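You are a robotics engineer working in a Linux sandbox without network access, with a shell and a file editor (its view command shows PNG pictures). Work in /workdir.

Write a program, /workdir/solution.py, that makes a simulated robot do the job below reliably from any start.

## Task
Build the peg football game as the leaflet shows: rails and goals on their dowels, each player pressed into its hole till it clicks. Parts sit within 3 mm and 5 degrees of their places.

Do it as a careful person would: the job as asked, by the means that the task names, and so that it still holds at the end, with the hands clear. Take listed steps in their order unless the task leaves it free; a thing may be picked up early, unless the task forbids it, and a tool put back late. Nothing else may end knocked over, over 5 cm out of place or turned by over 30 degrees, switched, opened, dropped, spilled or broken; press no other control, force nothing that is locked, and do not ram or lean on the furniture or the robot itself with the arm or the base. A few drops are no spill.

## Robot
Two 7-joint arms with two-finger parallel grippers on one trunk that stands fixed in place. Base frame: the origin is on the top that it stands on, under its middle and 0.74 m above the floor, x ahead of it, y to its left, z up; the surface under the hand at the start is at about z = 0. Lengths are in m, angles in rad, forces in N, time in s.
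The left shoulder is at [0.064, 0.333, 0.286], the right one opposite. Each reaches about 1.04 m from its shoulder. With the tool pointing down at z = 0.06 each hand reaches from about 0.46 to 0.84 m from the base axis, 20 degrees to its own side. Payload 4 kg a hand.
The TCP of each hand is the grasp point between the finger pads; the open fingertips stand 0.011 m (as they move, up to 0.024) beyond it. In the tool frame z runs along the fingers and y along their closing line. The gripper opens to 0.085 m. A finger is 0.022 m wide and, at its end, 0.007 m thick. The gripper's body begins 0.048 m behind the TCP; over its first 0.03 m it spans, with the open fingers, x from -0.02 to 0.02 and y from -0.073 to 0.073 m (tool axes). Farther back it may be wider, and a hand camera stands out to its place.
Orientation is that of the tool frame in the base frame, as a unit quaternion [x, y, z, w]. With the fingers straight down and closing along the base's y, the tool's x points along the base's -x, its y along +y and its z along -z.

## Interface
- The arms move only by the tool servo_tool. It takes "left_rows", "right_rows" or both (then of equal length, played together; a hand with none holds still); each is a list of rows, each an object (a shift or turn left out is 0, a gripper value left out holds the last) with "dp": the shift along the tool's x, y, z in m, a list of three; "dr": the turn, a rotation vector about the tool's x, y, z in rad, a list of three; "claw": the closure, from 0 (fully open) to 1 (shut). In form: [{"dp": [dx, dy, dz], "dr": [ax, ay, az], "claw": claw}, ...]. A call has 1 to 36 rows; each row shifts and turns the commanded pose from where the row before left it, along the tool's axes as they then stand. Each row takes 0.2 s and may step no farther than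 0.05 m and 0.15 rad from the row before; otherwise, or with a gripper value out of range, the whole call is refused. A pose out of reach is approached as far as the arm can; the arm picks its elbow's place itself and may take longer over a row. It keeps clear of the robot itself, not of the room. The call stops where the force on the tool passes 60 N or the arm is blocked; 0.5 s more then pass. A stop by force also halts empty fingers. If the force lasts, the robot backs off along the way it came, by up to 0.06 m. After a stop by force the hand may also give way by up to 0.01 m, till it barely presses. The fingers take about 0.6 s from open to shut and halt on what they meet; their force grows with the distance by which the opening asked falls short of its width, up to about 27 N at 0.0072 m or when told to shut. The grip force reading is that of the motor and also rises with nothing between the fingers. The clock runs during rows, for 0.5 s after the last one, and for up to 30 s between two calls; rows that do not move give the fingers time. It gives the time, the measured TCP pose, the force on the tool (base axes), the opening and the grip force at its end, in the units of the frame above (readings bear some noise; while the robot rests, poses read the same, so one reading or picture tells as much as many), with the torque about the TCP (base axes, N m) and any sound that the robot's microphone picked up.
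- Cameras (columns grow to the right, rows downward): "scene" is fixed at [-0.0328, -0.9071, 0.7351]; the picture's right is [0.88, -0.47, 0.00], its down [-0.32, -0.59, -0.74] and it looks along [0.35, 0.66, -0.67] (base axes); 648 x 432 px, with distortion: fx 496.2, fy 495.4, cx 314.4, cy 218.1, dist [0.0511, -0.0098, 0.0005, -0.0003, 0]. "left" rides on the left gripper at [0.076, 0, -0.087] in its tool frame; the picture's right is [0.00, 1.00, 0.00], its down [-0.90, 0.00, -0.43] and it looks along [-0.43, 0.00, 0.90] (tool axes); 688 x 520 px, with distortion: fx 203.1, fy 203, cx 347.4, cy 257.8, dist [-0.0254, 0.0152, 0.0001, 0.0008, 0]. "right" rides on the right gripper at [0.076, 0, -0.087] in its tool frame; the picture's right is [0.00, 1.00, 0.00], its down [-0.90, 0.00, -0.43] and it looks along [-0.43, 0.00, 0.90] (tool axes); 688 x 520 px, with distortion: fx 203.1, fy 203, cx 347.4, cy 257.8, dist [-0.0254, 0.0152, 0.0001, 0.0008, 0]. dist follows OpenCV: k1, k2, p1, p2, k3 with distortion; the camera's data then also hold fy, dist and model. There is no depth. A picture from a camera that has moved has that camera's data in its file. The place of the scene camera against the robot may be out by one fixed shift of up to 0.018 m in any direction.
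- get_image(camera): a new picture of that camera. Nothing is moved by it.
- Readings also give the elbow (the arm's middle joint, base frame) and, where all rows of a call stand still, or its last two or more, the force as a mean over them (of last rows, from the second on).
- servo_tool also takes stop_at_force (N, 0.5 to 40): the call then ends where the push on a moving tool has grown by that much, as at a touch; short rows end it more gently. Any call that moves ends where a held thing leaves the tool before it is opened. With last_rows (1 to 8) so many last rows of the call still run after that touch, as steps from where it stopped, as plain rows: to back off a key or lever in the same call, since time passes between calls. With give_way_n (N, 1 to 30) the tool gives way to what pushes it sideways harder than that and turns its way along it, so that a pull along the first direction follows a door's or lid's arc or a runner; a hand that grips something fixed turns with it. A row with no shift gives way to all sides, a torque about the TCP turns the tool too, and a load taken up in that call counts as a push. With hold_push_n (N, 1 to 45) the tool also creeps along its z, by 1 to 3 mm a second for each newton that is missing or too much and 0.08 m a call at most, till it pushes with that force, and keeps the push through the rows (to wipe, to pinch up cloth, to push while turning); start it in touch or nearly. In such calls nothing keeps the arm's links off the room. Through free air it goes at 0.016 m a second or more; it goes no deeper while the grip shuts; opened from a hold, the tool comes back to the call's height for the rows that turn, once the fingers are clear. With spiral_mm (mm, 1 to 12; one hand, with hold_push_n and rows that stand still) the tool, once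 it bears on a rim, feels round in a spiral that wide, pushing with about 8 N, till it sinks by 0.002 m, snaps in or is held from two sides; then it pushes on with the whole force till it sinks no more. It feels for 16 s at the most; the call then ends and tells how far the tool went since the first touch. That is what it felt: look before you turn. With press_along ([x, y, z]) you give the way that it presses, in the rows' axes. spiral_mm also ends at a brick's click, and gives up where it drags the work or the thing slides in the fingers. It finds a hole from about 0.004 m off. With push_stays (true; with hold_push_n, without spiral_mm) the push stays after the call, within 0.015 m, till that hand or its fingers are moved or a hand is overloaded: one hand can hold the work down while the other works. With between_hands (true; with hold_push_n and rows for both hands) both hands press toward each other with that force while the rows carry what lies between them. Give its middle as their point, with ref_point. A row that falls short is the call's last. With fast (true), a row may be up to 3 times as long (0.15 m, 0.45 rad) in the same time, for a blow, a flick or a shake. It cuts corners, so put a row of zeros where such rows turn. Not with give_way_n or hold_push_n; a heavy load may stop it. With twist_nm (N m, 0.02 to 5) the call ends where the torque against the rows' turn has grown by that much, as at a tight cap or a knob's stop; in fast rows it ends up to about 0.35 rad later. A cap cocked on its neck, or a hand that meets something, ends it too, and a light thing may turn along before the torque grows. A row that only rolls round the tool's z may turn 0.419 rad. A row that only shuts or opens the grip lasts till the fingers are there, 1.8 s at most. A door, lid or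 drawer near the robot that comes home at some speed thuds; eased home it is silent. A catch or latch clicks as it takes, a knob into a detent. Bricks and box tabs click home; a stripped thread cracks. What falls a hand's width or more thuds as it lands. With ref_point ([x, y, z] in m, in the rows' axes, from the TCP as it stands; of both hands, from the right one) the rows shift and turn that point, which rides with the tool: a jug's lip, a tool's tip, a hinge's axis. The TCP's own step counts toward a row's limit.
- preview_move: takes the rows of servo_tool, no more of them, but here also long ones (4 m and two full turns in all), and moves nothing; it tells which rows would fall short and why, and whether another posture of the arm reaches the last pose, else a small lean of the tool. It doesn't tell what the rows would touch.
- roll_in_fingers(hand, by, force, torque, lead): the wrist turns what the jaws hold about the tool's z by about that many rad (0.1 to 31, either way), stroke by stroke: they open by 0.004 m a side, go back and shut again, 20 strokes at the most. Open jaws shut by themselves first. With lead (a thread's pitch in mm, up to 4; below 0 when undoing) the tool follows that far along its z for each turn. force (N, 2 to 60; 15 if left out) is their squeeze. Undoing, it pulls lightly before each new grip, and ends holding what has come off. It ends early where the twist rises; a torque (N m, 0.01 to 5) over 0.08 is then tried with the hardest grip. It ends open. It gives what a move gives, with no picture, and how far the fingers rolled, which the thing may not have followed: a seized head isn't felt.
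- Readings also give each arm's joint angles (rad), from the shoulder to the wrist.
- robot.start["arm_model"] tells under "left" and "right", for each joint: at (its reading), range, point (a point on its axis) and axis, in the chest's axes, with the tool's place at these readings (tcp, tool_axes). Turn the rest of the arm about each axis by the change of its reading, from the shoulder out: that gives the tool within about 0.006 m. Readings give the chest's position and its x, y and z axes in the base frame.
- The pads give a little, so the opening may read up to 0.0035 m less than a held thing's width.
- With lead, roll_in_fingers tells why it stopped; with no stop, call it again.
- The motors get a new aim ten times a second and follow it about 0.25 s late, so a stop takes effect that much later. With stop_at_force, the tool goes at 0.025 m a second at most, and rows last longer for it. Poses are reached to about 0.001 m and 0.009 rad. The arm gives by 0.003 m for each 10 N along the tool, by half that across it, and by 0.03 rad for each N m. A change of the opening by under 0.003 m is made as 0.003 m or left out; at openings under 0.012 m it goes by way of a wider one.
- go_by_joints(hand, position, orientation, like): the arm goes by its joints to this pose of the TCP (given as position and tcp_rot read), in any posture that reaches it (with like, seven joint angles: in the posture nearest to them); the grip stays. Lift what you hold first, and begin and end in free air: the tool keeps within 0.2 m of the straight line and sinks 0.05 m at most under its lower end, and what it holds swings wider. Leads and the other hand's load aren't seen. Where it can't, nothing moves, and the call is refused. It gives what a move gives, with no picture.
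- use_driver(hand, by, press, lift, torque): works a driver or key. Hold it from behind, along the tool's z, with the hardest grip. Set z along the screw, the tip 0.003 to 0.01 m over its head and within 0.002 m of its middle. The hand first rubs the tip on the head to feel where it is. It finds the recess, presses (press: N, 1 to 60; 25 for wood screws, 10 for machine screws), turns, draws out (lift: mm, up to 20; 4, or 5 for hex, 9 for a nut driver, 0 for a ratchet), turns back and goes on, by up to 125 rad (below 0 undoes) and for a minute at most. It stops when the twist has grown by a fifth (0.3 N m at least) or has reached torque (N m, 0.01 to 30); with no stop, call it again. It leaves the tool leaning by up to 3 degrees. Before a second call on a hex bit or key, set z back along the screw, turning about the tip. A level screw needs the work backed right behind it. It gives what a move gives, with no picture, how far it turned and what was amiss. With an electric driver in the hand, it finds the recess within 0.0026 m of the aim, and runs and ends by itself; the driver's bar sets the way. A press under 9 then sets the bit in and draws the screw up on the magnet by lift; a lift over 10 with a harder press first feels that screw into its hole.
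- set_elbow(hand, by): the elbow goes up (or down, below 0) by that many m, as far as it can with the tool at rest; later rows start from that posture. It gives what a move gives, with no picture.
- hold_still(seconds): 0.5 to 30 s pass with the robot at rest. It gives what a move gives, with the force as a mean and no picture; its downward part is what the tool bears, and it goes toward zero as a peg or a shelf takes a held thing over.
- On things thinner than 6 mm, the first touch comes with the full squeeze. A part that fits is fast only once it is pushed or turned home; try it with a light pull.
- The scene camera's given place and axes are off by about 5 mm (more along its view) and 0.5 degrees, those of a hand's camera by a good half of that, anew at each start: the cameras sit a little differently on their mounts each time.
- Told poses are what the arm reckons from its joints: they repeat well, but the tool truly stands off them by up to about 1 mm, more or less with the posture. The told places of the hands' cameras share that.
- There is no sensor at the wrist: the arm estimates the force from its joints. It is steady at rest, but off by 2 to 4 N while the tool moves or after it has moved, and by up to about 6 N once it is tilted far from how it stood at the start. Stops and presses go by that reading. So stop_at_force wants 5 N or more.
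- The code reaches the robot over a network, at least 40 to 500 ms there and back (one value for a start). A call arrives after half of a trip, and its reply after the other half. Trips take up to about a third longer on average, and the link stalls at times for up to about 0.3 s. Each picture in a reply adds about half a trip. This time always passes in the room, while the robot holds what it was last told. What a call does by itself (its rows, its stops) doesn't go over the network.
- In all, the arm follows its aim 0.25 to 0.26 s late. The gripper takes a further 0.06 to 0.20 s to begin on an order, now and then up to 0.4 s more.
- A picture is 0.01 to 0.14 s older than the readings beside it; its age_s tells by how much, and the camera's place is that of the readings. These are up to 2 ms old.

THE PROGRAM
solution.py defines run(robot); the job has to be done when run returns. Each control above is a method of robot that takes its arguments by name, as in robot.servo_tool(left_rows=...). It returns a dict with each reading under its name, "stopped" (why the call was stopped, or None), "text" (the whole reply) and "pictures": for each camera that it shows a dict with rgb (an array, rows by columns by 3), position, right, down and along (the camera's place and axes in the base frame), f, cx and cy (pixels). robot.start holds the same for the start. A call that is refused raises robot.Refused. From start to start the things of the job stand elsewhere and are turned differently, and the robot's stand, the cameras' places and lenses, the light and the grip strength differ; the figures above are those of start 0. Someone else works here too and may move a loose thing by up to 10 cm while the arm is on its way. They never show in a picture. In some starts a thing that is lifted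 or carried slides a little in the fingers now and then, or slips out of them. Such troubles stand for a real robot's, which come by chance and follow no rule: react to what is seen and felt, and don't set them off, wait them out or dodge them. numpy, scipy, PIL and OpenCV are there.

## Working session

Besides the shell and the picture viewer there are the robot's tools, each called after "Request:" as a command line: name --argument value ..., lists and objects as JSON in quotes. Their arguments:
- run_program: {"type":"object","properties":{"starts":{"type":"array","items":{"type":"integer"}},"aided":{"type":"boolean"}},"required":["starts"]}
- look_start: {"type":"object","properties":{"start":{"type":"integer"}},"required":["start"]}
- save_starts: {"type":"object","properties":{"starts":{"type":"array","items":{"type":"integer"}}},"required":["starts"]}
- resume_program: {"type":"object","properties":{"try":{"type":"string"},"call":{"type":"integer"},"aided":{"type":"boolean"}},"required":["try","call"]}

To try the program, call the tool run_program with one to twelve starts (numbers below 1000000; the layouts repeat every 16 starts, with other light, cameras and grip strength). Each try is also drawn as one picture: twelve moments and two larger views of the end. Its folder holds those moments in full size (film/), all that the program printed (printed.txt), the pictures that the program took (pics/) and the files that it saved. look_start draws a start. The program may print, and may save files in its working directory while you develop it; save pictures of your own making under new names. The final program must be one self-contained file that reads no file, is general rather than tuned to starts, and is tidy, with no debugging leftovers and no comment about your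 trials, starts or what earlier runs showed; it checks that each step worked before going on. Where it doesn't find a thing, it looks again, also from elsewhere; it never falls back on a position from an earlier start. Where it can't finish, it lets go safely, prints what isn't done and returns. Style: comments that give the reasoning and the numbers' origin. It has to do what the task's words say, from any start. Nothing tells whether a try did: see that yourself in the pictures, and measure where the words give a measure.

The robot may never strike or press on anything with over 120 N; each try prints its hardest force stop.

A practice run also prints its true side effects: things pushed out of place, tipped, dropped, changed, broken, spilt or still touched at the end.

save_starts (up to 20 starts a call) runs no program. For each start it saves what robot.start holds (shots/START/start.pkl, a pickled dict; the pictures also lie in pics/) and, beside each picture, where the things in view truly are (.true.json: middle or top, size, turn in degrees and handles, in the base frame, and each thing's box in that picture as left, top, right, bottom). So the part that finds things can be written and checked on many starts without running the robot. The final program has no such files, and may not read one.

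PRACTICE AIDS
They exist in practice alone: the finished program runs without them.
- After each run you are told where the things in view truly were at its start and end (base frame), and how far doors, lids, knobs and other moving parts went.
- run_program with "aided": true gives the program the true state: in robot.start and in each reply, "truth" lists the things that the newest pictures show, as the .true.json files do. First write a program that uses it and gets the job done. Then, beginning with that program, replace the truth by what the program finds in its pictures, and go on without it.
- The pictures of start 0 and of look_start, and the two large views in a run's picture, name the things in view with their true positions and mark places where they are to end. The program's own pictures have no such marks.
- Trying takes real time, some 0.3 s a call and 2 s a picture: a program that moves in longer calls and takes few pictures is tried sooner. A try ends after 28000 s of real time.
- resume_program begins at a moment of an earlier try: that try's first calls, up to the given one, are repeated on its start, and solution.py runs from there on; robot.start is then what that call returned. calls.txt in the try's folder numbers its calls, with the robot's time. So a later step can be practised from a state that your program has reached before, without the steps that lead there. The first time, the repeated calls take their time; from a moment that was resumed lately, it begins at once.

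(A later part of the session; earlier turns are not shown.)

Request:
run_program --starts '[40,41,42,43,44,45,46,47,48,49,50,51]' --aided true

```text
start 40: the program ran to its end; ended at 800 s after 669 calls; force stops 0; side effects: none; picture: runs/015_start40/film.png
truly, at the start (base frame, m): football board middle [0.297, -0.198, 0.016], turned -85.0 degrees; long side rail middle [0.324, 0.179, 0.014], turned 1.0 degrees; short end rail middle [0.326, 0.082, 0.014], turned 1.0 degrees; goal middle [0.377, -0.51, 0.024], turned 0.0 degrees; long side rail middle [0.325, 0.131, 0.014], turned 1.0 degrees; short end rail middle [0.327, 0.03, 0.014], turned 1.0 degrees; goal middle [0.437, -0.51, 0.024], turned 0.0 degrees; red player middle [0.315, -0.588, 0.026], turned -90.0 degrees; red player middle [0.26, -0.588, 0.026], turned -90.0 degrees; red player middle [0.205, -0.536, 0.026], turned -90.0 degrees; red player middle [0.315, -0.536, 0.026], turned -90.0 degrees; red player middle [0.205, -0.432, 0.026], turned -90.0 degrees; red player middle [0.205, -0.484, 0.026], turned -90.0 degrees; blue player middle [0.26, -0.432, 0.026], turned -90.0 degrees; blue player middle [0.26, -0.536, 0.026], turned -90.0 degrees; blue player middle [0.315, -0.484, 0.026], turned -90.0 degrees
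truly, at the end (base frame, m): football board middle [0.297, -0.198, 0.016], turned -85.0 degrees; long side rail middle [0.195, -0.208, 0.031], turned 95.0 degrees; short end rail middle [0.31, -0.356, 0.031], turned 5.0 degrees; goal middle [0.285, -0.061, 0.041], turned 95.0 degrees; long side rail middle [0.399, -0.189, 0.031], turned 95.0 degrees; short end rail middle [0.282, -0.041, 0.031], turned 5.0 degrees; goal middle [0.309, -0.336, 0.041], turned -85.0 degrees; red player middle [0.287, -0.094, 0.033], turned 5.0 degrees; red player middle [0.293, -0.153, 0.033], turned -9.0 degrees; red player middle [0.236, -0.138, 0.033], turned 20.0 degrees; red player middle [0.346, -0.129, 0.033], turned -10.0 degrees; red player middle [0.357, -0.258, 0.033], turned -24.0 degrees; red player middle [0.244, -0.223, 0.033], turned -10.0 degrees; blue player middle [0.35, -0.173, 0.033], turned -10.0 degrees; blue player middle [0.306, -0.303, 0.033], turned -39.0 degrees; blue player middle [0.248, -0.268, 0.034], turned -55.0 degrees
[87] the red player at (-45, 0) mm on the board: the red player is not where it was
[242] the blue player at (45, 0) mm on the board: the blue player is not where it was
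[470] the side rail at (0, -103) mm on the board: the rail has sagged in the fingers
[488] the side rail at (0, -103) mm on the board: the rail has sagged in the fingers
[507] the side rail at (0, -103) mm on the board: the rail has sagged in the fingers
[526] the side rail at (0, -103) mm on the board: the rail has sagged in the fingers
[545] the side rail at (0, -103) mm on the board: the rail has sagged in the fingers
[565] the side rail at (0, -103) mm on the board: the rail has sagged in the fingers
[669] The game is built.

start 41: the program ran to its end; ended at 3216 s after 1625 calls; force stops 0; side effects: none; picture: runs/015_start41/film.png
truly, at the start (base frame, m): football board middle [0.282, -0.153, 0.016], turned 172.0 degrees; long side rail middle [0.33, 0.182, 0.014], turned 0.0 degrees; short end rail middle [0.372, 0.085, 0.014], turned -1.0 degrees; goal middle [0.377, -0.51, 0.024], turned 0.0 degrees; long side rail middle [0.33, 0.134, 0.014], turned 0.0 degrees; short end rail middle [0.33, 0.033, 0.014], turned 0.0 degrees; goal middle [0.437, -0.51, 0.024], turned 0.0 degrees; red player middle [0.315, -0.588, 0.026], turned -90.0 degrees; red player middle [0.26, -0.588, 0.026], turned -90.0 degrees; red player middle [0.205, -0.536, 0.026], turned -90.0 degrees; red player middle [0.315, -0.536, 0.026], turned -90.0 degrees; red player middle [0.205, -0.432, 0.026], turned -90.0 degrees; red player middle [0.205, -0.484, 0.026], turned -90.0 degrees; blue player middle [0.26, -0.432, 0.026], turned -90.0 degrees; blue player middle [0.26, -0.536, 0.026], turned -90.0 degrees; blue player middle [0.315, -0.484, 0.026], turned -90.0 degrees
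truly, at the end (base frame, m): football board middle [0.282, -0.153, 0.016], turned 171.0 degrees; long side rail middle [0.33, 0.182, 0.014], turned 0.0 degrees; short end rail middle [0.372, 0.085, 0.014], turned -1.0 degrees; goal middle [0.377, -0.51, 0.024], turned 0.0 degrees; long side rail middle [0.33, 0.134, 0.014], turned 0.0 degrees; short end rail middle [0.33, 0.033, 0.014], turned 0.0 degrees; goal middle [0.437, -0.51, 0.024], turned 0.0 degrees; red player middle [0.386, -0.168, 0.034], turned -23.0 degrees; red player middle [0.338, -0.217, 0.033], turned -24.0 degrees; red player middle [0.327, -0.159, 0.033], turned 3.0 degrees; red player middle [0.31, -0.216, 0.029], turned -107.0 degrees; red player middle [0.205, -0.432, 0.026], turned -90.0 degrees; red player middle [0.356, -0.107, 0.033], turned -9.0 degrees; blue player middle [0.26, -0.432, 0.026], turned -90.0 degrees; blue player middle [0.26, -0.536, 0.026], turned -90.0 degrees; blue player middle [0.315, -0.484, 0.026], turned -90.0 degrees
[57] the red player at (-65, 55) mm on the board: the red player is not where it was
[77] the red player at (-65, 55) mm on the board: the right hand was stopped: stopped in row 8 (right hand): the held thing left the tool; the commanded pose is now the measur
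[146] the red player at (-65, 55) mm on the board: the left hand did not arrive
[422] the red player at (20, -55) mm on the board: the left hand did not arrive
[475] the red player at (20, -55) mm on the board: the left hand did not arrive
[528] the red player at (20, -55) mm on the board: the left hand did not arrive
[581] the red player at (20, -55) mm on the board: the left hand did not arrive
[634] the red player at (20, -55) mm on the board: the left hand did not arrive
[687] the red player at (20, -55) mm on the board: the left hand did not arrive
[740] the red player at (65, 55) mm on the board: the left hand did not arrive
[793] the red player at (65, 55) mm on the board: the left hand did not arrive
[846] the red player at (65, 55) mm on the board: the left hand did not arrive
[899] the red player at (65, 55) mm on the board: the left hand did not arrive
[952] the red player at (65, 55) mm on the board: the left hand did not arrive
[1005] the red player at (65, 55) mm on the board: the left hand did not arrive
[1058] the red player at (20, -55) mm on the board: the left hand did not arrive
[1111] the red player at (20, -55) mm on the board: the left hand did not arrive
[1164] the red player at (20, -55) mm on the board: the left hand did not arrive
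[1217] the red player at (20, -55) mm on the board: the left hand did not arrive
[1270] the red player at (20, -55) mm on the board: the left hand did not arrive
[1323] the red player at (20, -55) mm on the board: the left hand did not arrive
[1376] the red player at (65, 55) mm on the board: the left hand did not arrive
[1429] the red player at (65, 55) mm on the board: the left hand did not arrive
[1482] the red player at (65, 55) mm on the board: the left hand did not arrive
[1535] the red player at (65, 55) mm on the board: the left hand did not arrive
[1572] the red player at (65, 55) mm on the board: the right hand did not arrive
[1624] the red player at (65, 55) mm on the board: the left hand did not arrive
[1625] Not done: the red player at (20, -55) mm on the board; the red player at (65, 55) mm on the board; the blue player at (105, 0) mm on the board; the blue player at (65, -5

start 42: the program ran to its end; ended at 815 s after 577 calls; force stops 0; side effects: none; picture: runs/015_start42/film.png
truly, at the start (base frame, m): football board middle [0.256, 0.038, 0.016], turned -2.0 degrees; long side rail middle [0.305, 0.47, 0.014], turned -4.0 degrees; short end rail middle [0.298, 0.373, 0.014], turned -4.0 degrees; goal middle [0.377, -0.21, 0.024], turned 0.0 degrees; long side rail middle [0.301, 0.422, 0.014], turned -4.0 degrees; short end rail middle [0.294, 0.321, 0.014], turned -4.0 degrees; goal middle [0.437, -0.21, 0.024], turned 0.0 degrees; red player middle [0.315, -0.288, 0.026], turned -90.0 degrees; red player middle [0.26, -0.288, 0.026], turned -90.0 degrees; red player middle [0.205, -0.236, 0.026], turned -90.0 degrees; red player middle [0.315, -0.236, 0.026], turned -90.0 degrees; red player middle [0.205, -0.132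, 0.026], turned -90.0 degrees; red player middle [0.205, -0.184, 0.026], turned -90.0 degrees; blue player middle [0.26, -0.132, 0.026], turned -90.0 degrees; blue player middle [0.26, -0.236, 0.026], turned -90.0 degrees; blue player middle [0.315, -0.184, 0.026], turned -90.0 degrees
truly, at the end (base frame, m): football board middle [0.257, 0.038, 0.016], turned -2.0 degrees; long side rail middle [0.253, -0.065, 0.031], turned -2.0 degrees; short end rail middle [0.415, 0.031, 0.031], turned -93.0 degrees; goal middle [0.119, 0.044, 0.041], turned 178.0 degrees; long side rail middle [0.261, 0.141, 0.031], turned -3.0 degrees; short end rail middle [0.099, 0.044, 0.031], turned -92.0 degrees; goal middle [0.395, 0.032, 0.041], turned -3.0 degrees; red player middle [0.194, 0.096, 0.033], turned -32.0 degrees; red player middle [0.274, -0.018, 0.033], turned -46.0 degrees; red player middle [0.324, 0.09, 0.033], turned -78.0 degrees; red player middle [0.152, 0.042, 0.033], turned -30.0 degrees; red player middle [0.212, 0.04, 0.034], turned -63.0 degrees; red player middle [0.189, -0.014, 0.033], turned -63.0 degrees; blue player middle [0.302, 0.036, 0.034], turned -78.0 degrees; blue player middle [0.239, 0.094, 0.033], turned -78.0 degrees; blue player middle [0.362, 0.033, 0.033], turned -65.0 degrees
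[577] The game is built.

start 43: the program ran to its end; ended at 842 s after 591 calls; force stops 0; side effects: none; picture: runs/015_start43/film.png
truly, at the start (base frame, m): football board middle [0.261, 0.076, 0.016], turned -179.0 degrees; long side rail middle [0.296, 0.488, 0.014], turned 0.0 degrees; short end rail middle [0.296, 0.392, 0.014], turned 0.0 degrees; goal middle [0.377, -0.21, 0.024], turned 0.0 degrees; long side rail middle [0.296, 0.44, 0.014], turned 0.0 degrees; short end rail middle [0.296, 0.339, 0.014], turned 0.0 degrees; goal middle [0.437, -0.21, 0.024], turned 0.0 degrees; red player middle [0.315, -0.288, 0.026], turned -90.0 degrees; red player middle [0.26, -0.288, 0.026], turned -90.0 degrees; red player middle [0.205, -0.236, 0.026], turned -90.0 degrees; red player middle [0.315, -0.236, 0.026], turned -90.0 degrees; red player middle [0.205, -0.132, 0.026], turned -90.0 degrees; red player middle [0.205, -0.184, 0.026], turned -90.0 degrees; blue player middle [0.26, -0.132, 0.026], turned -90.0 degrees; blue player middle [0.26, -0.236, 0.026], turned -90.0 degrees; blue player middle [0.315, -0.184, 0.026], turned -90.0 degrees
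truly, at the end (base frame, m): football board middle [0.261, 0.076, 0.016], turned -179.0 degrees; long side rail middle [0.264, -0.026, 0.031], turned 1.0 degrees; short end rail middle [0.103, 0.072, 0.031], turned -88.0 degrees; goal middle [0.399, 0.08, 0.041], turned 1.0 degrees; long side rail middle [0.258, 0.179, 0.031], turned 2.0 degrees; short end rail middle [0.419, 0.08, 0.031], turned -88.0 degrees; goal middle [0.123, 0.073, 0.041], turned -179.0 degrees; red player middle [0.327, 0.023, 0.033], turned -57.0 degrees; red player middle [0.239, 0.131, 0.033], turned -41.0 degrees; red player middle [0.197, 0.02, 0.034], turned -59.0 degrees; red player middle [0.366, 0.079, 0.033], turned -57.0 degrees; red player middle [0.306, 0.077, 0.033], turned -86.0 degrees; red player middle [0.324, 0.133, 0.033], turned -60.0 degrees; blue player middle [0.216, 0.075, 0.033], turned -58.0 degrees; blue player middle [0.282, 0.022, 0.033], turned -73.0 degrees; blue player middle [0.156, 0.073, 0.033], turned -44.0 degrees
[3] the side rails: the board is not where it was
[458] the end rail at (158, 0) mm on the board: the end rail slipped out of the fingers
[591] The game is built.

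start 44: the program ran to its end; ended at 1073 s after 678 calls; force stops 0; side effects: none; picture: runs/015_start44/film.png
truly, at the start (base frame, m): football board middle [0.333, -0.191, 0.016], turned -85.0 degrees; long side rail middle [0.33, 0.182, 0.014], turned 0.0 degrees; short end rail middle [0.33, 0.085, 0.014], turned 0.0 degrees; goal middle [0.377, -0.51, 0.024], turned 0.0 degrees; long side rail middle [0.33, 0.134, 0.014], turned 0.0 degrees; short end rail middle [0.33, 0.033, 0.014], turned 0.0 degrees; goal middle [0.437, -0.51, 0.024], turned 0.0 degrees; red player middle [0.315, -0.588, 0.026], turned -90.0 degrees; red player middle [0.26, -0.588, 0.026], turned -90.0 degrees; red player middle [0.205, -0.536, 0.026], turned -90.0 degrees; red player middle [0.315, -0.536, 0.026], turned -90.0 degrees; red player middle [0.205, -0.432, 0.026], turned -90.0 degrees; red player middle [0.205, -0.484, 0.026], turned -90.0 degrees; blue player middle [0.26, -0.432, 0.026], turned -90.0 degrees; blue player middle [0.26, -0.536, 0.026], turned -90.0 degrees; blue player middle [0.315, -0.484, 0.026], turned -90.0 degrees
truly, at the end (base frame, m): football board middle [0.333, -0.191, 0.016], turned -85.0 degrees; long side rail middle [0.23, -0.199, 0.031], turned 95.0 degrees; short end rail middle [0.345, -0.348, 0.031], turned 5.0 degrees; goal middle [0.321, -0.054, 0.041], turned 95.0 degrees; long side rail middle [0.435, -0.182, 0.031], turned 95.0 degrees; short end rail middle [0.32, -0.033, 0.031], turned 5.0 degrees; goal middle [0.344, -0.328, 0.041], turned -85.0 degrees; red player middle [0.324, -0.086, 0.033], turned 5.0 degrees; red player middle [0.329, -0.146, 0.033], turned -11.0 degrees; red player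 middle [0.273, -0.131, 0.033], turned 18.0 degrees; red player middle [0.382, -0.122, 0.033], turned -10.0 degrees; red player middle [0.393, -0.251, 0.033], turned 5.0 degrees; red player middle [0.279, -0.215, 0.033], turned -11.0 degrees; blue player middle [0.276, -0.176, 0.033], turned -10.0 degrees; blue player middle [0.283, -0.26, 0.033], turned -41.0 degrees; blue player middle [0.336, -0.236, 0.033], turned -40.0 degrees
[3] the side rails: the board is not where it was
[494] the side rail at (0, -103) mm on the board: the rail has sagged in the fingers
[514] the side rail at (0, -103) mm on the board: the rail has sagged in the fingers
[533] the side rail at (0, -103) mm on the board: the rail has sagged in the fingers
[552] the side rail at (0, -103) mm on the board: the rail has sagged in the fingers
[570] the side rail at (0, -103) mm on the board: the rail has sagged in the fingers
[588] the side rail at (0, -103) mm on the board: the rail has sagged in the fingers
[678] The game is built.

start 45: the program ran to its end; ended at 1015 s after 753 calls; force stops 0; side effects: none; picture: runs/015_start45/film.png
truly, at the start (base frame, m): football board middle [0.288, -0.194, 0.016], turned -92.0 degrees; long side rail middle [0.33, 0.182, 0.014], turned 0.0 degrees; short end rail middle [0.33, 0.085, 0.014], turned 0.0 degrees; goal middle [0.377, -0.502, 0.024], turned 1.0 degrees; long side rail middle [0.33, 0.134, 0.014], turned 0.0 degrees; short end rail middle [0.33, 0.033, 0.014], turned 0.0 degrees; goal middle [0.437, -0.5, 0.024], turned 1.0 degrees; red player middle [0.317, -0.581, 0.026], turned -89.0 degrees; red player middle [0.262, -0.583, 0.026], turned -89.0 degrees; red player middle [0.206, -0.532, 0.026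], turned -89.0 degrees; red player middle [0.316, -0.529, 0.026], turned -89.0 degrees; red player middle [0.203, -0.428, 0.026], turned -89.0 degrees; red player middle [0.204, -0.48, 0.026], turned -89.0 degrees; blue player middle [0.258, -0.427, 0.026], turned -89.0 degrees; blue player middle [0.261, -0.531, 0.026], turned -89.0 degrees; blue player middle [0.314, -0.477, 0.026], turned -89.0 degrees
truly, at the end (base frame, m): football board middle [0.287, -0.194, 0.016], turned -92.0 degrees; long side rail middle [0.184, -0.19, 0.031], turned 88.0 degrees; short end rail middle [0.281, -0.352, 0.031], turned -2.0 degrees; goal middle [0.292, -0.056, 0.041], turned 88.0 degrees; long side rail middle [0.39, -0.197, 0.031], turned 88.0 degrees; short end rail middle [0.292, -0.036, 0.031], turned -2.0 degrees; goal middle [0.282, -0.332, 0.041], turned -92.0 degrees; red player middle [0.29, -0.089, 0.032], turned 0.0 degrees; red player middle [0.344, -0.131, 0.033], turned -15.0 degrees; red player middle [0.234, -0.127, 0.034], turned 14.0 degrees; red player middle [0.288, -0.149, 0.034], turned -1.0 degrees; red player middle [0.34, -0.261, 0.033], turned -45.0 degrees; red player middle [0.231, -0.212, 0.033], turned -15.0 degrees; blue player middle [0.233, -0.172, 0.033], turned -14.0 degrees; blue player middle [0.23, -0.257, 0.034], turned 1.0 degrees; blue player middle [0.285, -0.239, 0.033], turned -30.0 degrees
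[73] the red player at (-65, 55) mm on the board: the red player is not where it was
[418] the goal at (137.5, 0) mm on the board: the board is not where it was
[438] the goal at (137.5, 0) mm on the board: the board is not where it was
[514] the end rail at (158, 0) mm on the board: the right hand was stopped: stopped in row 4 (right hand): the held thing left the tool; the commanded pose is now the measured 
[531] the end rail at (158, 0) mm on the board: the right hand was stopped: stopped in row 2 (right hand): the held thing left the tool; the commanded pose is now the measured 
[583] the side rail at (0, -103) mm on the board: the rail has sagged in the fingers
[601] the side rail at (0, -103) mm on the board: the rail has sagged in the fingers
[619] the side rail at (0, -103) mm on the board: the rail has sagged in the fingers
[636] the side rail at (0, -103) mm on the board: the rail has sagged in the fingers
[653] the side rail at (0, -103) mm on the board: the rail has sagged in the fingers
[670] the side rail at (0, -103) mm on the board: the rail has sagged in the fingers
[753] The game is built.

start 46: the program ran to its end; ended at 3666 s after 1787 calls; force stops 0; side effects: none; picture: runs/015_start46/film.png
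truly, at the start (base frame, m): football board middle [0.313, -0.191, 0.016], turned -89.0 degrees; long side rail middle [0.326, 0.179, 0.014], turned 0.0 degrees; short end rail middle [0.326, 0.082, 0.014], turned 0.0 degrees; goal middle [0.377, -0.51, 0.024], turned 0.0 degrees; long side rail middle [0.326, 0.131, 0.014], turned 0.0 degrees; short end rail middle [0.325, 0.03, 0.014], turned 0.0 degrees; goal middle [0.437, -0.51, 0.024], turned 0.0 degrees; red player middle [0.315, -0.588, 0.026], turned -90.0 degrees; red player middle [0.26, -0.588, 0.026], turned -90.0 degrees; red player middle [0.205, -0.536, 0.026], turned -90.0 degrees; red player middle [0.315, -0.536, 0.026], turned -90.0 degrees; red player middle [0.205, -0.432, 0.026], turned -90.0 degrees; red player middle [0.205, -0.484, 0.026], turned -90.0 degrees; blue player middle [0.26, -0.432, 0.026], turned -90.0 degrees; blue player middle [0.26, -0.536, 0.026], turned -90.0 degrees; blue player middle [0.315, -0.484, 0.026], turned -90.0 degrees
truly, at the end (base frame, m): football board middle [0.312, -0.191, 0.016], turned -89.0 degrees; long side rail middle [0.326, 0.179, 0.014], turned 0.0 degrees; short end rail middle [0.326, 0.082, 0.014], turned 0.0 degrees; goal middle [0.377, -0.51, 0.024], turned 0.0 degrees; long side rail middle [0.326, 0.131, 0.014], turned 0.0 degrees; short end rail middle [0.325, 0.03, 0.014], turned 0.0 degrees; goal middle [0.437, -0.51, 0.024], turned 0.0 degrees; red player middle [0.31, -0.086, 0.033], turned 2.0 degrees; red player middle [0.312, -0.146, 0.033], turned -26.0 degrees; red player middle [0.256, -0.127, 0.033], turned 13.0 degrees; red player middle [0.332, -0.124, 0.029], turned -179.0 degrees; red player middle [0.205, -0.432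, 0.026], turned -90.0 degrees; red player middle [0.367, -0.125, 0.033], turned -14.0 degrees; blue player middle [0.26, -0.432, 0.026], turned -90.0 degrees; blue player middle [0.26, -0.536, 0.026], turned -90.0 degrees; blue player middle [0.315, -0.484, 0.026], turned -90.0 degrees
 on the board: the left hand did not arrive
[205] the red player at (-65, 55) mm on the board: the right hand was stopped: stopped in row 12 (right hand): the force on the tool changed by as much as was asked; the comman
[266] the red player at (-65, 55) mm on the board: the red player next to it is not where it was
[403] the red player at (-45, 0) mm on the board: the left hand did not arrive
[626] the red player at (20, -55) mm on the board: the left hand did not arrive
[679] the red player at (20, -55) mm on the board: the left hand did not arrive
[732] the red player at (20, -55) mm on the board: the left hand did not arrive
[785] the red player at (20, -55) mm on the board: the left hand did not arrive
[838] the red player at (20, -55) mm on the board: the left hand did not arrive
[891] the red player at (20, -55) mm on the board: the left hand did not arrive
[944] the red player at (65, 55) mm on the board: the left hand did not arrive
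[997] the red player at (65, 55) mm on the board: the left hand did not arrive
[1050] the red player at (65, 55) mm on the board: the left hand did not arrive
[1103] the red player at (65, 55) mm on the board: the left hand did not arrive
[1156] the red player at (65, 55) mm on the board: the left hand did not arrive
[1209] the red player at (65, 55) mm on the board: the left hand did not arrive
[1262] the red player at (20, -55) mm on the board: the left hand did not arrive
[1315] the red player at (20, -55) mm on the board: the left hand did not arrive
[1368] the red player at (20, -55) mm on the board: the left hand did not arrive
[1421] the red player at (20, -55) mm on the board: the left hand did not arrive
[1474] the red player at (20, -55) mm on the board: the left hand did not arrive
[1527] the red player at (20, -55) mm on the board: the left hand did not arrive
[1580] the red player at (65, 55) mm on the board: the left hand did not arrive
[1633] the red player at (65, 55) mm on the board: the left hand did not arrive
[1686] the red player at (65, 55) mm on the board: the left hand did not arrive
[1690] the red player at (65, 55) mm on the board: the right hand did not arrive
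[1733] the red player at (65, 55) mm on the board: the left hand did not arrive
[1786] the red player at (65, 55) mm on the board: the left hand did not arrive
[1787] Not done: the red player at (20, -55) mm on the board; the red player at (65, 55) mm on the board; the blue player at (105, 0) mm on the board; the blue player at (65, -5

start 47: the program ran to its end; ended at 3092 s after 1712 calls; force stops 0; side effects: none; picture: runs/015_start47/film.png
truly, at the start (base frame, m): football board middle [0.288, -0.208, 0.016], turned -83.0 degrees; long side rail middle [0.318, 0.18, 0.014], turned 0.0 degrees; short end rail middle [0.318, 0.084, 0.014], turned 0.0 degrees; goal middle [0.377, -0.51, 0.024], turned 0.0 degrees; long side rail middle [0.318, 0.132, 0.014], turned 0.0 degrees; short end rail middle [0.318, 0.031, 0.014], turned 0.0 degrees; goal middle [0.437, -0.51, 0.024], turned 0.0 degrees; red player middle [0.315, -0.588, 0.026], turned -90.0 degrees; red player middle [0.26, -0.588, 0.026], turned -90.0 degrees; red player middle [0.205, -0.536, 0.026], turned -90.0 degrees; red player middle [0.315, -0.536, 0.026], turned -90.0 degrees; red player middle [0.205, -0.432, 0.026], turned -90.0 degrees; red player middle [0.205, -0.484, 0.026], turned -90.0 degrees; blue player middle [0.26, -0.432, 0.026], turned -90.0 degrees; blue player middle [0.26, -0.536, 0.026], turned -90.0 degrees; blue player middle [0.315, -0.484, 0.026], turned -90.0 degrees
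truly, at the end (base frame, m): football board middle [0.288, -0.208, 0.016], turned -83.0 degrees; long side rail middle [0.318, 0.18, 0.014], turned 0.0 degrees; short end rail middle [0.318, 0.084, 0.014], turned 0.0 degrees; goal middle [0.378, -0.511, 0.024], turned 0.0 degrees; long side rail middle [0.318, 0.132, 0.014], turned 0.0 degrees; short end rail middle [0.318, 0.031, 0.014], turned 0.0 degrees; goal middle [0.438, -0.511, 0.024], turned 0.0 degrees; red player middle [0.277, -0.101, 0.038], turned -4.0 degrees; red player middle [0.283, -0.163, 0.034], turned -8.0 degrees; red player middle [0.226, -0.15, 0.034], turned 19.0 degrees; red player middle [0.335, -0.136, 0.033], turned -22.0 degrees; red player middle [0.207, -0.431, 0.026], turned -88.0 degrees; red player middle [0.236, -0.235, 0.033], turned -20.0 degrees; blue player middle [0.261, -0.432, 0.026], turned -90.0 degrees; blue player middle [0.261, -0.536, 0.026], turned -90.0 degrees; blue player middle [0.316, -0.484, 0.026], turned -90.0 degrees
ded pose is now the measur
[111] the red player at (-105, 0) mm on the board: the left hand did not arrive
[175] the red player at (-105, 0) mm on the board: the right hand was stopped: stopped in row 8 (right hand): the force on the tool changed by as much as was asked; the command
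[246] the red player at (-105, 0) mm on the board: the right hand was stopped: stopped in row 9 (right hand): the force on the tool changed by as much as was asked; the command
[316] the red player at (-105, 0) mm on the board: the right hand was stopped: stopped in row 8 (right hand): the force on the tool changed by as much as was asked; the command
[386] the red player at (-105, 0) mm on the board: the right hand was stopped: stopped in row 7 (right hand): the force on the tool changed by as much as was asked; the command
[445] the red player at (-65, 55) mm on the board: the left hand did not arrive
[815] the red player at (65, 55) mm on the board: the red player moved
[882] the red player at (65, 55) mm on the board: the red player moved
[946] the red player at (65, 55) mm on the board: the left hand did not arrive
[999] the red player at (65, 55) mm on the board: the left hand did not arrive
[1052] the red player at (65, 55) mm on the board: the left hand did not arrive
[1105] the red player at (65, 55) mm on the board: the left hand did not arrive
[1158] the red player at (-105, 0) mm on the board: the left hand did not arrive
[1211] the red player at (-105, 0) mm on the board: the left hand did not arrive
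[1264] the red player at (-105, 0) mm on the board: the left hand did not arrive
[1317] the red player at (-105, 0) mm on the board: the left hand did not arrive
[1370] the red player at (-105, 0) mm on the board: the left hand did not arrive
[1423] the red player at (-105, 0) mm on the board: the left hand did not arrive
[1476] the red player at (65, 55) mm on the board: the left hand did not arrive
[1529] the red player at (65, 55) mm on the board: the left hand did not arrive
[1582] the red player at (65, 55) mm on the board: the left hand did not arrive
[1635] the red player at (65, 55) mm on the board: the left hand did not arrive
[1659] the red player at (65, 55) mm on the board: the right hand did not arrive
[1711] the red player at (65, 55) mm on the board: the left hand did not arrive
[1712] Not done: the red player at (-105, 0) mm on the board; the red player at (65, 55) mm on the board; the blue player at (105, 0) mm on the board; the blue player at (65, -5

start 48: the program ran to its end; ended at 881 s after 603 calls; force stops 0; side effects: none; picture: runs/015_start48/film.png
truly, at the start (base frame, m): football board middle [0.323, -0.206, 0.016], turned 98.0 degrees; long side rail middle [0.33, 0.182, 0.014], turned 0.0 degrees; short end rail middle [0.33, 0.085, 0.014], turned 0.0 degrees; goal middle [0.377, -0.51, 0.024], turned 0.0 degrees; long side rail middle [0.33, 0.134, 0.014], turned 0.0 degrees; short end rail middle [0.33, 0.033, 0.014], turned 0.0 degrees; goal middle [0.437, -0.51, 0.024], turned 0.0 degrees; red player middle [0.315, -0.588, 0.026], turned -90.0 degrees; red player middle [0.26, -0.588, 0.026], turned -90.0 degrees; red player middle [0.205, -0.536, 0.026], turned -90.0 degrees; red player middle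 [0.315, -0.536, 0.026], turned -90.0 degrees; red player middle [0.205, -0.432, 0.026], turned -90.0 degrees; red player middle [0.205, -0.484, 0.026], turned -90.0 degrees; blue player middle [0.26, -0.432, 0.026], turned -90.0 degrees; blue player middle [0.26, -0.536, 0.026], turned -90.0 degrees; blue player middle [0.315, -0.484, 0.026], turned -90.0 degrees
truly, at the end (base frame, m): football board middle [0.323, -0.206, 0.016], turned 98.0 degrees; long side rail middle [0.222, -0.22, 0.031], turned 98.0 degrees; short end rail middle [0.301, -0.049, 0.031], turned 8.0 degrees; goal middle [0.303, -0.07, 0.041], turned 98.0 degrees; long side rail middle [0.426, -0.191, 0.031], turned 98.0 degrees; short end rail middle [0.346, -0.362, 0.031], turned 8.0 degrees; goal middle [0.343, -0.342, 0.041], turned -82.0 degrees; red player middle [0.338, -0.31, 0.033], turned -37.0 degrees; red player middle [0.387, -0.262, 0.033], turned -37.0 degrees; red player middle [0.278, -0.278, 0.034], turned -22.0 degrees; red player middle [0.33, -0.25, 0.033], turned -22.0 degrees; red player middle [0.26, -0.15, 0.033], turned -6.0 degrees; red player middle [0.375, -0.178, 0.033], turned -22.0 degrees; blue player middle [0.266, -0.194, 0.033], turned -7.0 degrees; blue player middle [0.317, -0.161, 0.033], turned -7.0 degrees; blue player middle [0.368, -0.134, 0.033], turned -6.0 degrees
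[337] the goal at (-137.5, 0) mm on the board: the goal is not where it was
[348] the goal at (-137.5, 0) mm on the board: the goal faces the other way
[473] the side rail at (0, -103) mm on the board: the right hand was stopped: stopped in row 2 (right hand): the held thing left the tool; the commanded pose is now the measure
[522] the side rail at (0, 103) mm on the board: the rail has sagged in the fingers
[539] the side rail at (0, 103) mm on the board: the rail has sagged in the fingers
[558] the side rail at (0, 103) mm on the board: the rail has sagged in the fingers
[603] The game is built.

start 49: the program ran to its end; ended at 825 s after 632 calls; force stops 0; side effects: none; picture: runs/015_start49/film.png
truly, at the start (base frame, m): football board middle [0.316, -0.202, 0.016], turned -97.0 degrees; long side rail middle [0.33, 0.182, 0.014], turned 0.0 degrees; short end rail middle [0.33, 0.085, 0.014], turned 0.0 degrees; goal middle [0.377, -0.51, 0.024], turned 0.0 degrees; long side rail middle [0.33, 0.134, 0.014], turned 0.0 degrees; short end rail middle [0.33, 0.033, 0.014], turned 0.0 degrees; goal middle [0.437, -0.51, 0.024], turned 0.0 degrees; red player middle [0.315, -0.588, 0.026], turned -90.0 degrees; red player middle [0.26, -0.588, 0.026], turned -90.0 degrees; red player middle [0.205, -0.536, 0.026], turned -90.0 degrees; red player middle [0.315, -0.536, 0.026], turned -90.0 degrees; red player middle [0.205, -0.432, 0.026], turned -90.0 degrees; red player middle [0.205, -0.484, 0.026], turned -90.0 degrees; blue player middle [0.26, -0.432, 0.026], turned -90.0 degrees; blue player middle [0.26, -0.536, 0.026], turned -90.0 degrees; blue player middle [0.315, -0.484, 0.026], turned -90.0 degrees
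truly, at the end (base frame, m): football board middle [0.316, -0.202, 0.016], turned -97.0 degrees; long side rail middle [0.213, -0.19, 0.031], turned 83.0 degrees; short end rail middle [0.297, -0.359, 0.031], turned -7.0 degrees; goal middle [0.331, -0.065, 0.041], turned 84.0 degrees; long side rail middle [0.418, -0.214, 0.031], turned 83.0 degrees; short end rail middle [0.334, -0.045, 0.031], turned -7.0 degrees; goal middle [0.3, -0.339, 0.041], turned -97.0 degrees; red player middle [0.328, -0.098, 0.033], turned -7.0 degrees; red player middle [0.321, -0.157, 0.033], turned -7.0 degrees; red player middle [0.363, -0.273, 0.034], turned -22.0 degrees; red player middle [0.378, -0.144, 0.033], turned -22.0 degrees; red player middle [0.259, -0.215, 0.034], turned -36.0 degrees; red player middle [0.269, -0.131, 0.034], turned -7.0 degrees; blue player middle [0.373, -0.188, 0.034], turned -18.0 degrees; blue player middle [0.254, -0.26, 0.034], turned -52.0 degrees; blue player middle [0.31, -0.247, 0.033], turned -36.0 degrees
[108] the red player at (-65, -55) mm on the board: the red player next to it is not where it was
[467] the side rail at (0, -103) mm on the board: the rail has sagged in the fingers
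[485] the side rail at (0, -103) mm on the board: the rail has sagged in the fingers
[503] the side rail at (0, -103) mm on the board: the rail has sagged in the fingers
[521] the side rail at (0, -103) mm on the board: the rail has sagged in the fingers
[540] the side rail at (0, -103) mm on the board: the rail has sagged in the fingers
[560] the side rail at (0, -103) mm on the board: the rail has sagged in the fingers
[632] The game is built.

start 50: the program ran to its end; ended at 841 s after 658 calls; force stops 0; side effects: none; picture: runs/015_start50/film.png
truly, at the start (base frame, m): football board middle [0.304, -0.194, 0.016], turned -89.0 degrees; long side rail middle [0.312, 0.176, 0.014], turned -2.0 degrees; short end rail middle [0.309, 0.08, 0.014], turned -2.0 degrees; goal middle [0.375, -0.513, 0.024], turned -1.0 degrees; long side rail middle [0.31, 0.128, 0.014], turned -2.0 degrees; short end rail middle [0.307, 0.027, 0.014], turned -2.0 degrees; goal middle [0.435, -0.513, 0.024], turned -1.0 degrees; red player middle [0.311, -0.59, 0.026], turned -91.0 degrees; red player middle [0.256, -0.589, 0.026], turned -91.0 degrees; red player middle [0.202, -0.537, 0.026], turned -91.0 degrees; red player middle [0.312, -0.538, 0.026], turned -91.0 degrees; red player middle [0.203, -0.433, 0.026], turned -91.0 degrees; red player middle [0.203, -0.485, 0.026], turned -91.0 degrees; blue player middle [0.258, -0.433, 0.026], turned -91.0 degrees; blue player middle [0.257, -0.537, 0.026], turned -91.0 degrees; blue player middle [0.313, -0.486, 0.026], turned -91.0 degrees
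truly, at the end (base frame, m): football board middle [0.303, -0.195, 0.016], turned -89.0 degrees; long side rail middle [0.2, -0.196, 0.031], turned 91.0 degrees; short end rail middle [0.305, -0.353, 0.031], turned 0.0 degrees; goal middle [0.301, -0.057, 0.041], turned 91.0 degrees; long side rail middle [0.406, -0.194, 0.031], turned 91.0 degrees; short end rail middle [0.301, -0.037, 0.031], turned 1.0 degrees; goal middle [0.304, -0.333, 0.041], turned -89.0 degrees; red player middle [0.301, -0.09, 0.033], turned -1.0 degrees; red player middle [0.359, -0.259, 0.033], turned -15.0 degrees; red player middle [0.302, -0.15, 0.033], turned 0.0 degrees; red player middle [0.357, -0.129, 0.034], turned -36.0 degrees; red player middle [0.248, -0.216, 0.033], turned -15.0 degrees; red player middle [0.247, -0.131, 0.033], turned 0.0 degrees; blue player middle [0.248, -0.176, 0.033], turned -11.0 degrees; blue player middle [0.249, -0.261, 0.032], turned -47.0 degrees; blue player middle [0.303, -0.24, 0.033], turned -44.0 degrees
[82] the red player at (-45, 0) mm on the board: the blue player next to it is not where it was
[477] the side rail at (0, -103) mm on the board: the rail has sagged in the fingers
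[496] the side rail at (0, -103) mm on the board: the rail has sagged in the fingers
[513] the side rail at (0, -103) mm on the board: the rail has sagged in the fingers
[531] the side rail at (0, -103) mm on the board: the rail has sagged in the fingers
[550] the side rail at (0, -103) mm on the board: the rail has sagged in the fingers
[568] the side rail at (0, -103) mm on the board: the rail has sagged in the fingers
[658] The game is built.

start 51: the program ran to its end; ended at 698 s after 534 calls; force stops 0; side effects: none; picture: runs/015_start51/film.png
truly, at the start (base frame, m): football board middle [0.283, -0.214, 0.016], turned -87.0 degrees; long side rail middle [0.31, 0.174, 0.014], turned 3.0 degrees; short end rail middle [0.295, 0.058, 0.014], turned 2.0 degrees; goal middle [0.377, -0.51, 0.024], turned 0.0 degrees; long side rail middle [0.312, 0.126, 0.014], turned 3.0 degrees; short end rail middle [0.317, 0.025, 0.014], turned 3.0 degrees; goal middle [0.437, -0.51, 0.024], turned 0.0 degrees; red player middle [0.315, -0.588, 0.026], turned -90.0 degrees; red player middle [0.26, -0.588, 0.026], turned -90.0 degrees; red player middle [0.205, -0.536, 0.026], turned -90.0 degrees; red player middle [0.315, -0.536, 0.026], turned -90.0 degrees; red player middle [0.205, -0.432, 0.026], turned -90.0 degrees; red player middle [0.205, -0.484, 0.026], turned -90.0 degrees; blue player middle [0.26, -0.432, 0.026], turned -90.0 degrees; blue player middle [0.26, -0.536, 0.026], turned -90.0 degrees; blue player middle [0.315, -0.484, 0.026], turned -90.0 degrees
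truly, at the end (base frame, m): football board middle [0.283, -0.214, 0.016], turned -87.0 degrees; long side rail middle [0.18, -0.221, 0.031], turned -87.0 degrees; short end rail middle [0.274, -0.057, 0.031], turned -177.0 degrees; goal middle [0.275, -0.077, 0.041], turned 93.0 degrees; long side rail middle [0.385, -0.209, 0.031], turned -87.0 degrees; short end rail middle [0.291, -0.373, 0.031], turned 3.0 degrees; goal middle [0.29, -0.352, 0.041], turned -87.0 degrees; red player middle [0.277, -0.11, 0.033], turned 3.0 degrees; red player middle [0.28, -0.17, 0.033], turned -12.0 degrees; red player middle [0.224, -0.153, 0.033], turned 18.0 degrees; red player middle [0.334, -0.147, 0.032], turned -12.0 degrees; red player middle [0.341, -0.276, 0.033], turned -41.0 degrees; red player middle [0.229, -0.237, 0.032], turned -12.0 degrees; blue player middle [0.226, -0.198, 0.033], turned -12.0 degrees; blue player middle [0.232, -0.282, 0.033], turned -42.0 degrees; blue player middle [0.285, -0.259, 0.033], turned -42.0 degrees
[459] the side rail at (0, -103) mm on the board: the side rail is not where it was
[534] The game is built.
```

```bash
cd /workdir; ls runs/015_start41 | head; ls runs/015_start41/pics | wc -l; du -sh runs keep; df -h . | tail -1; for s in 41 46 47; do echo "=== $s"; grep -v "found\|preview" runs/015_start$s/notes.txt | cut -c1-200 | head -$([ $s = 47 ] && echo 42 || echo 34); done
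```

```text
calls.txt
film
film.png
log.pkl
notes.txt
pics
printed.txt
solution.py
1090
2.2G	runs
497M	keep
/dev/vda        252G  4.6G   77G   6% /
=== 41
[10 36s p4] mount [-1.94  0.51 -0.97] [-0.14  0.11  0.07] -0.004643692637765167 [0.08 0.21]
[29 73s p10] plan the red player at (-105, 0) mm on the board right 0.0 [ 313.86 -588.71   15.55] grip [ 0.   0.  26.8] 0.03 0.0 headings [-45.  21.]
[31 78s p11] confirm [ 0.42  0.5  -0.  ] 0.97 36
[33 81s p12] confirm [-0.44  0.14 -0.  ] 0.88 67
[33 81s p12] neighbour red player 0.0 0
[35 84s p13] both [ 0.01  0.   -0.01] 0.97 0.94 [ 314.14 -588.22   15.95] [-0.08  0.   -0.  ]
[36 86s p13] gripped 14.9 [ 0.8 -0.2 -0.6] [ 0.17 -0.03 26.25]
[39 92s p14] in hand [-0.2  -0.22 -0.03] [0.04 0.3  0.  ] 0.86 49 14.9 
[41 97s p15] in hand [-0.66 -0.15  0.01] [ 0.04  1.89 -0.  ] 0.84 49 14.9 
[46 105s p15] stage 1 [0.29 0.35 6.85] [ 1.  -1.9 -0.3] False [0.35, 0.12, 0.39]
[52 112s p15] press 6 [[-0.0, 0.3, 3.8, 15.7], [0.1, -0.0, 1.0, 13.0]] True
[55 114s p15] plan the red player at (-65, 55) mm on the board right 0.0 [ 250.87 -598.45   15.93] grip [ 0.   0.  26.8] 0.03 0.0 headings [-60.  21.]
[57 119s p16] confirm [ 6.3  -4.88  0.  ] 0.44 36
[57 119s p16] ## the red player at (-65, 55) mm on the board: the red player is not where it was
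[64 128s p18] plan the red player at (-65, 55) mm on the board right 0.0 [ 314.42 -535.94   14.37] grip [ 0.   0.  26.8] 0.03 0.0 headings [-45.  21.]
[66 133s p19] confirm [-0.55 -0.39 -0.  ] 1.0 36
[68 136s p20] confirm [-0.47  0.84 -0.  ] 0.91 67
[68 136s p20] neighbour blue player 0.0 0
[68 136s p20] neighbour blue player 0.0 0
[71 140s p21] both [ 0.05 -0.03 -0.08] 0.94 0.88 [ 313.95 -536.2    15.55] [ 0.03  0.06 -0.  ]
[73 143s p21] gripped 14.9 [ 0.6 -0.9 -0.2] [-0.55 -0.67 27.15]
[76 149s p22] in hand [-0.61 -0.5   0.03] [0.08 0.1  0.  ] 0.75 55 14.9 
[77 152s p22] stopped stopped in row 8 (right hand): the held thing left the tool; the commanded pose is now the measured one None
[77 152s p22] ## the red player at (-65, 55) mm on the board: the right hand was stopped: stopped in row 8 (right hand): the held thing left the tool; the commanded pose is now the measured one
[77 152s p22] DROPPED red player [ 338.6 -218.2   88.3]
[136 262s p43] plan the red player at (-65, 55) mm on the board left 0.49 [ 204.62 -431.7    16.38] grip [-5.89  0.   29.19] 0.03 20.0 headings [-75. -54.]
[144 280s p47] mount [-1.58  1.38 -1.12] [ 0.16 -0.01  0.19] -0.004685463089512068 [0.09 0.22]
[146 288s p47] ## the red player at (-65, 55) mm on the board: the left hand did not arrive
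[198 388s p65] plan the red player at (-65, 55) mm on the board right 0.7 [ 259.19 -588.25   15.46] grip [ 0.   0.  26.8] 0.03 0.0 headings [-45.  21.]
[200 391s p66] confirm [-0.18  0.05 -0.  ] 1.0 36
[202 393s p67] confirm [-0.03  0.29 -0.  ] 0.88 67
[202 393s p67] neighbour blue player 0.0 2
[204 396s p68] both [-0.04 -0.05  0.05] 0.94 0.91 [ 258.98 -588.12   15.61] [-0.02  0.04 -0.  ]
[206 400s p68] gripped 14.9 [0.2 0.  1.3] [ 0.24  1.11 27.58]
=== 46
[10 38s p4] mount [-0.6   1.63 -2.07] [-0.07  0.17 -0.06] -0.004580297745905056 [0.09 0.22]
[29 74s p10] plan the red player at (-105, 0) mm on the board right 0.0 [ 314.97 -588.32   15.93] grip [ 0.   0.  26.8] 0.03 0.0 headings [-45.  46.]
[31 80s p11] confirm [ 0.06  0.58 -0.  ] 1.0 36
[33 83s p12] confirm [-0.15  0.01 -0.  ] 0.85 67
[33 83s p12] neighbour red player 0.0 0
[35 86s p13] both [ 0.04 -0.01 -0.33] 0.93 0.9 [ 315.01 -587.71   15.53] [-0.02  0.   -0.  ]
[36 89s p13] gripped 14.7 [-2.   0.7  1.6] [ 0.05 -0.29 27.17]
[39 96s p14] in hand [-0.71  0.2   0.02] [-0.04  1.46  0.  ] 0.94 49 14.7 
[41 100s p15] in hand [ 1.01  0.02 -0.03] [ 0.01 -2.31  0.  ] 0.94 49 14.7 
[46 109s p15] stage 1 [0.09 0.17 4.33] [-1.4  0.9 -0.9] False [-0.18, -0.32, -0.1]
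[51 115s p15] press 5 [[-0.1, 0.1, 1.7, 10.5], [-0.0, -0.0, -1.0, 12.5]] True
[54 118s p15] plan the red player at (-65, 55) mm on the board right 0.0 [ 251.5  -597.79   15.63] grip [ 0.   0.  26.8] 0.03 0.0 headings [-60.  31.]
[56 123s p16] confirm [6.53 0.53 0.  ] 0.58 36
[56 123s p16] ## the red player at (-65, 55) mm on the board: the red player is not where it was
[63 131s p18] plan the red player at (-65, 55) mm on the board right 0.0 [ 314.82 -535.98   14.79] grip [ 0.   0.  26.8] 0.03 0.0 headings [-45.  31.]
[65 137s p19] confirm [ 0.19  0.13 -0.  ] 1.0 36
[67 140s p20] confirm [-0.54  0.47 -0.  ] 0.88 67
[67 140s p20] neighbour blue player 0.0 2
[67 140s p20] neighbour blue player 0.5 2
[69 143s p21] both [ 0.18  0.11 -0.07] 0.9 0.88 [ 315.1  -535.67   15.59] [ 0.04  0.11 -0.  ]
[71 147s p21] gripped 14.7 [-0.4  0.3  0.2] [-0.29  0.22 27.21]
[73 152s p21] stopped stopped in row 13 (right hand): the held thing left the tool; the commanded pose is now the measured one None
[73 152s p21] ## the red player at (-65, 55) mm on the board: the right hand was stopped: stopped in row 13 (right hand): the held thing left the tool; the commanded pose is now the measured one
[73 152s p21] DROPPED red player [ 365.8 -125.5  125.2]
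[132 275s p42] plan the red player at (-65, 55) mm on the board left 0.51 [ 205.07 -432.17   15.36] grip [-5.89  0.   29.19] 0.03 20.0 headings [-75. -44.]
[140 293s p46] mount [ 3.21  2.49 -0.1 ] [-0.01 -0.08  0.04] -0.002199992322564361 [0.07 0.18]
[142 300s p46] ## the red player at (-65, 55) mm on the board: the left hand did not arrive
[194 404s p64] plan the red player at (-65, 55) mm on the board right 0.7 [ 260.02 -588.14   15.45] grip [ 0.   0.  26.8] 0.03 0.0 headings [-45.  31.]
[196 407s p65] confirm [-0.08  0.26 -0.  ] 1.0 36
[198 411s p66] confirm [-0.28 -0.2  -0.  ] 0.93 67
[198 411s p66] neighbour blue player 0.0 1
[200 414s p67] both [0.13 0.26 0.58] 0.94 0.9 [ 259.93 -587.69   15.83] [-0.01  0.12 -0.  ]
[201 417s p67] gripped 14.7 [-1.2  1.   0.6] [ 0.46 -0.49 27.08]
[204 423s p68] in hand [-0.23 -0.02 -0.01] [0.01 0.5  0.  ] 0.9 49 14.7 
=== 47
[9 30s p4] mount [ 0.44 -2.69 -1.27] [-0.09 -0.05  0.59] 0.002902387560496877 [0.09 0.23]
[24 62s p10] mount [ 0.96 -3.29  5.53] [-0.01 -0.05 -0.16] 0.004699740584986162 [0.1  0.23]
[37 79s p14] plan the red player at (-105, 0) mm on the board right 0.0 [ 315.   -589.2    15.74] grip [ 0.   0.  26.8] 0.03 0.0 headings [-45.  52.]
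[39 83s p15] confirm [-0.02  0.06 -0.  ] 1.0 36
[41 85s p16] confirm [-0.27 -0.07 -0.  ] 0.9 67
[41 85s p16] neighbour red player 0.43 14
[43 88s p17] both [0.11 0.12 0.15] 0.96 0.93 [ 314.96 -589.08   15.98] [-0.02  0.04 -0.  ]
[45 91s p17] gripped 14.8 [-0.4  0.4 -0.3] [-0.09 -0.18 26.63]
[48 97s p18] in hand [-0.01 -0.91 -0.05] [0.12 0.53 0.  ] 0.85 52 14.8 
[49 98s p18] stopped stopped in row 3 (right hand): the held thing left the tool; the commanded pose is now the measured one None
[49 98s p18] ## the red player at (-105, 0) mm on the board: the right hand was stopped: stopped in row 3 (right hand): the held thing left the tool; the commanded pose is now the measured one
[49 98s p18] DROPPED red player [ 275.9 -103.8  112.8]
[109 210s p39] plan the red player at (-105, 0) mm on the board left 0.58 [ 204.78 -433.05   15.54] grip [-5.89  0.   29.19] 0.03 20.0 headings [-75. -38.]
[111 224s p39] ## the red player at (-105, 0) mm on the board: the left hand did not arrive
[163 314s p57] plan the red player at (-105, 0) mm on the board right 0.7 [ 315.08 -537.13   15.25] grip [ 0.   0.  26.8] 0.03 0.0 headings [-45.  52.]
[165 317s p58] confirm [-0.29 -0.02 -0.  ] 1.0 36
[167 319s p59] confirm [-0.1   0.11 -0.  ] 0.91 67
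[167 319s p59] neighbour blue player 0.21 19
[169 322s p60] both [0.06 0.09 0.28] 0.96 0.94 [ 314.83 -537.04   15.67] [ 0.01  0.06 -0.  ]
[171 325s p60] gripped 14.8 [0.6 1.  1.2] [ 0.24 -0.48 27.43]
[174 330s p61] in hand [-0.62  0.01  0.05] [-0.   -0.11  0.  ] 0.94 49 14.8 
[175 333s p61] ## the red player at (-105, 0) mm on the board: the right hand was stopped: stopped in row 8 (right hand): the force on the tool changed by as much as was asked; the commanded pose now 
[178 339s p62] in hand [ 0.48 -0.33 -0.04] [0.06 0.13 0.  ] 0.94 50 14.8 
[232 437s p80] plan the red player at (-105, 0) mm on the board right 0.7 [ 260.01 -589.84   15.87] grip [ 0.   0.  26.8] 0.03 0.0 headings [-45.  52.]
[234 440s p81] confirm [-0.27  0.01 -0.  ] 1.0 36
[236 442s p82] confirm [-0.21  0.14 -0.  ] 0.91 67
[236 442s p82] neighbour blue player 0.5 10
[239 446s p83] both [ 0.06  0.01 -0.01] 0.95 0.93 [ 259.73 -589.78   16.07] [-0.01  0.02 -0.  ]
[242 449s p83] gripped 14.8 [0.4 0.  1.9] [-0.93 -0.11 27.53]
[245 456s p84] in hand [-0.08 -0.44 -0.01] [0.08 0.39 0.  ] 0.88 49 14.8 
[246 459s p84] ## the red player at (-105, 0) mm on the board: the right hand was stopped: stopped in row 9 (right hand): the force on the tool changed by as much as was asked; the commanded pose now 
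[249 466s p85] in hand [ 0.51  0.03 -0.08] [-0.01  0.91  0.  ] 0.94 50 14.8 
[251 477s p85] spiral stopped in row 3 (right hand): it sank and bears again, or is held from two sides; the commanded pose is now the measured one None
[304 570s p103] plan the red player at (-105, 0) mm on the board right 0.78 [ 204.86 -537.66   15.69] grip [ 2.12  0.   28.11] 0.03 8.0 headings [-60.  52.]
[306 572s p104] confirm [-0.2   0.13  0.  ] 0.75 67
[308 574s p105] confirm [ 0.1  -0.03 -0.  ] 0.91 67
[310 577s p106] both [0.13 0.   0.09] 0.85 0.91 [ 204.8  -537.49   15.64] [ 0.01  0.01 -0.  ]
[312 580s p106] gripped 14.8 [-1.4  0.1  0.2] [ 1.59 -0.82 28.31]
[315 586s p107] in hand [-0.68 -0.43  0.07] [ 0.1  -0.34  0.  ] 0.9 50 14.8 
[316 588s p107] ## the red player at (-105, 0) mm on the board: the right hand was stopped: stopped in row 8 (right hand): the force on the tool changed by as much as was asked; the commanded pose now
[319 594s p108] in hand [ 0.98 -0.75 -0.1 ] [ 0.1  -1.51  0.  ] 0.92 52 14.8 
[373 692s p126] plan the red player at (-105, 0) mm on the board right 0.9 [ 204.9  -484.86   15.26] grip [ 2.12  0.   28.11] 0.03 8.0 headings [-45.  52.]
```

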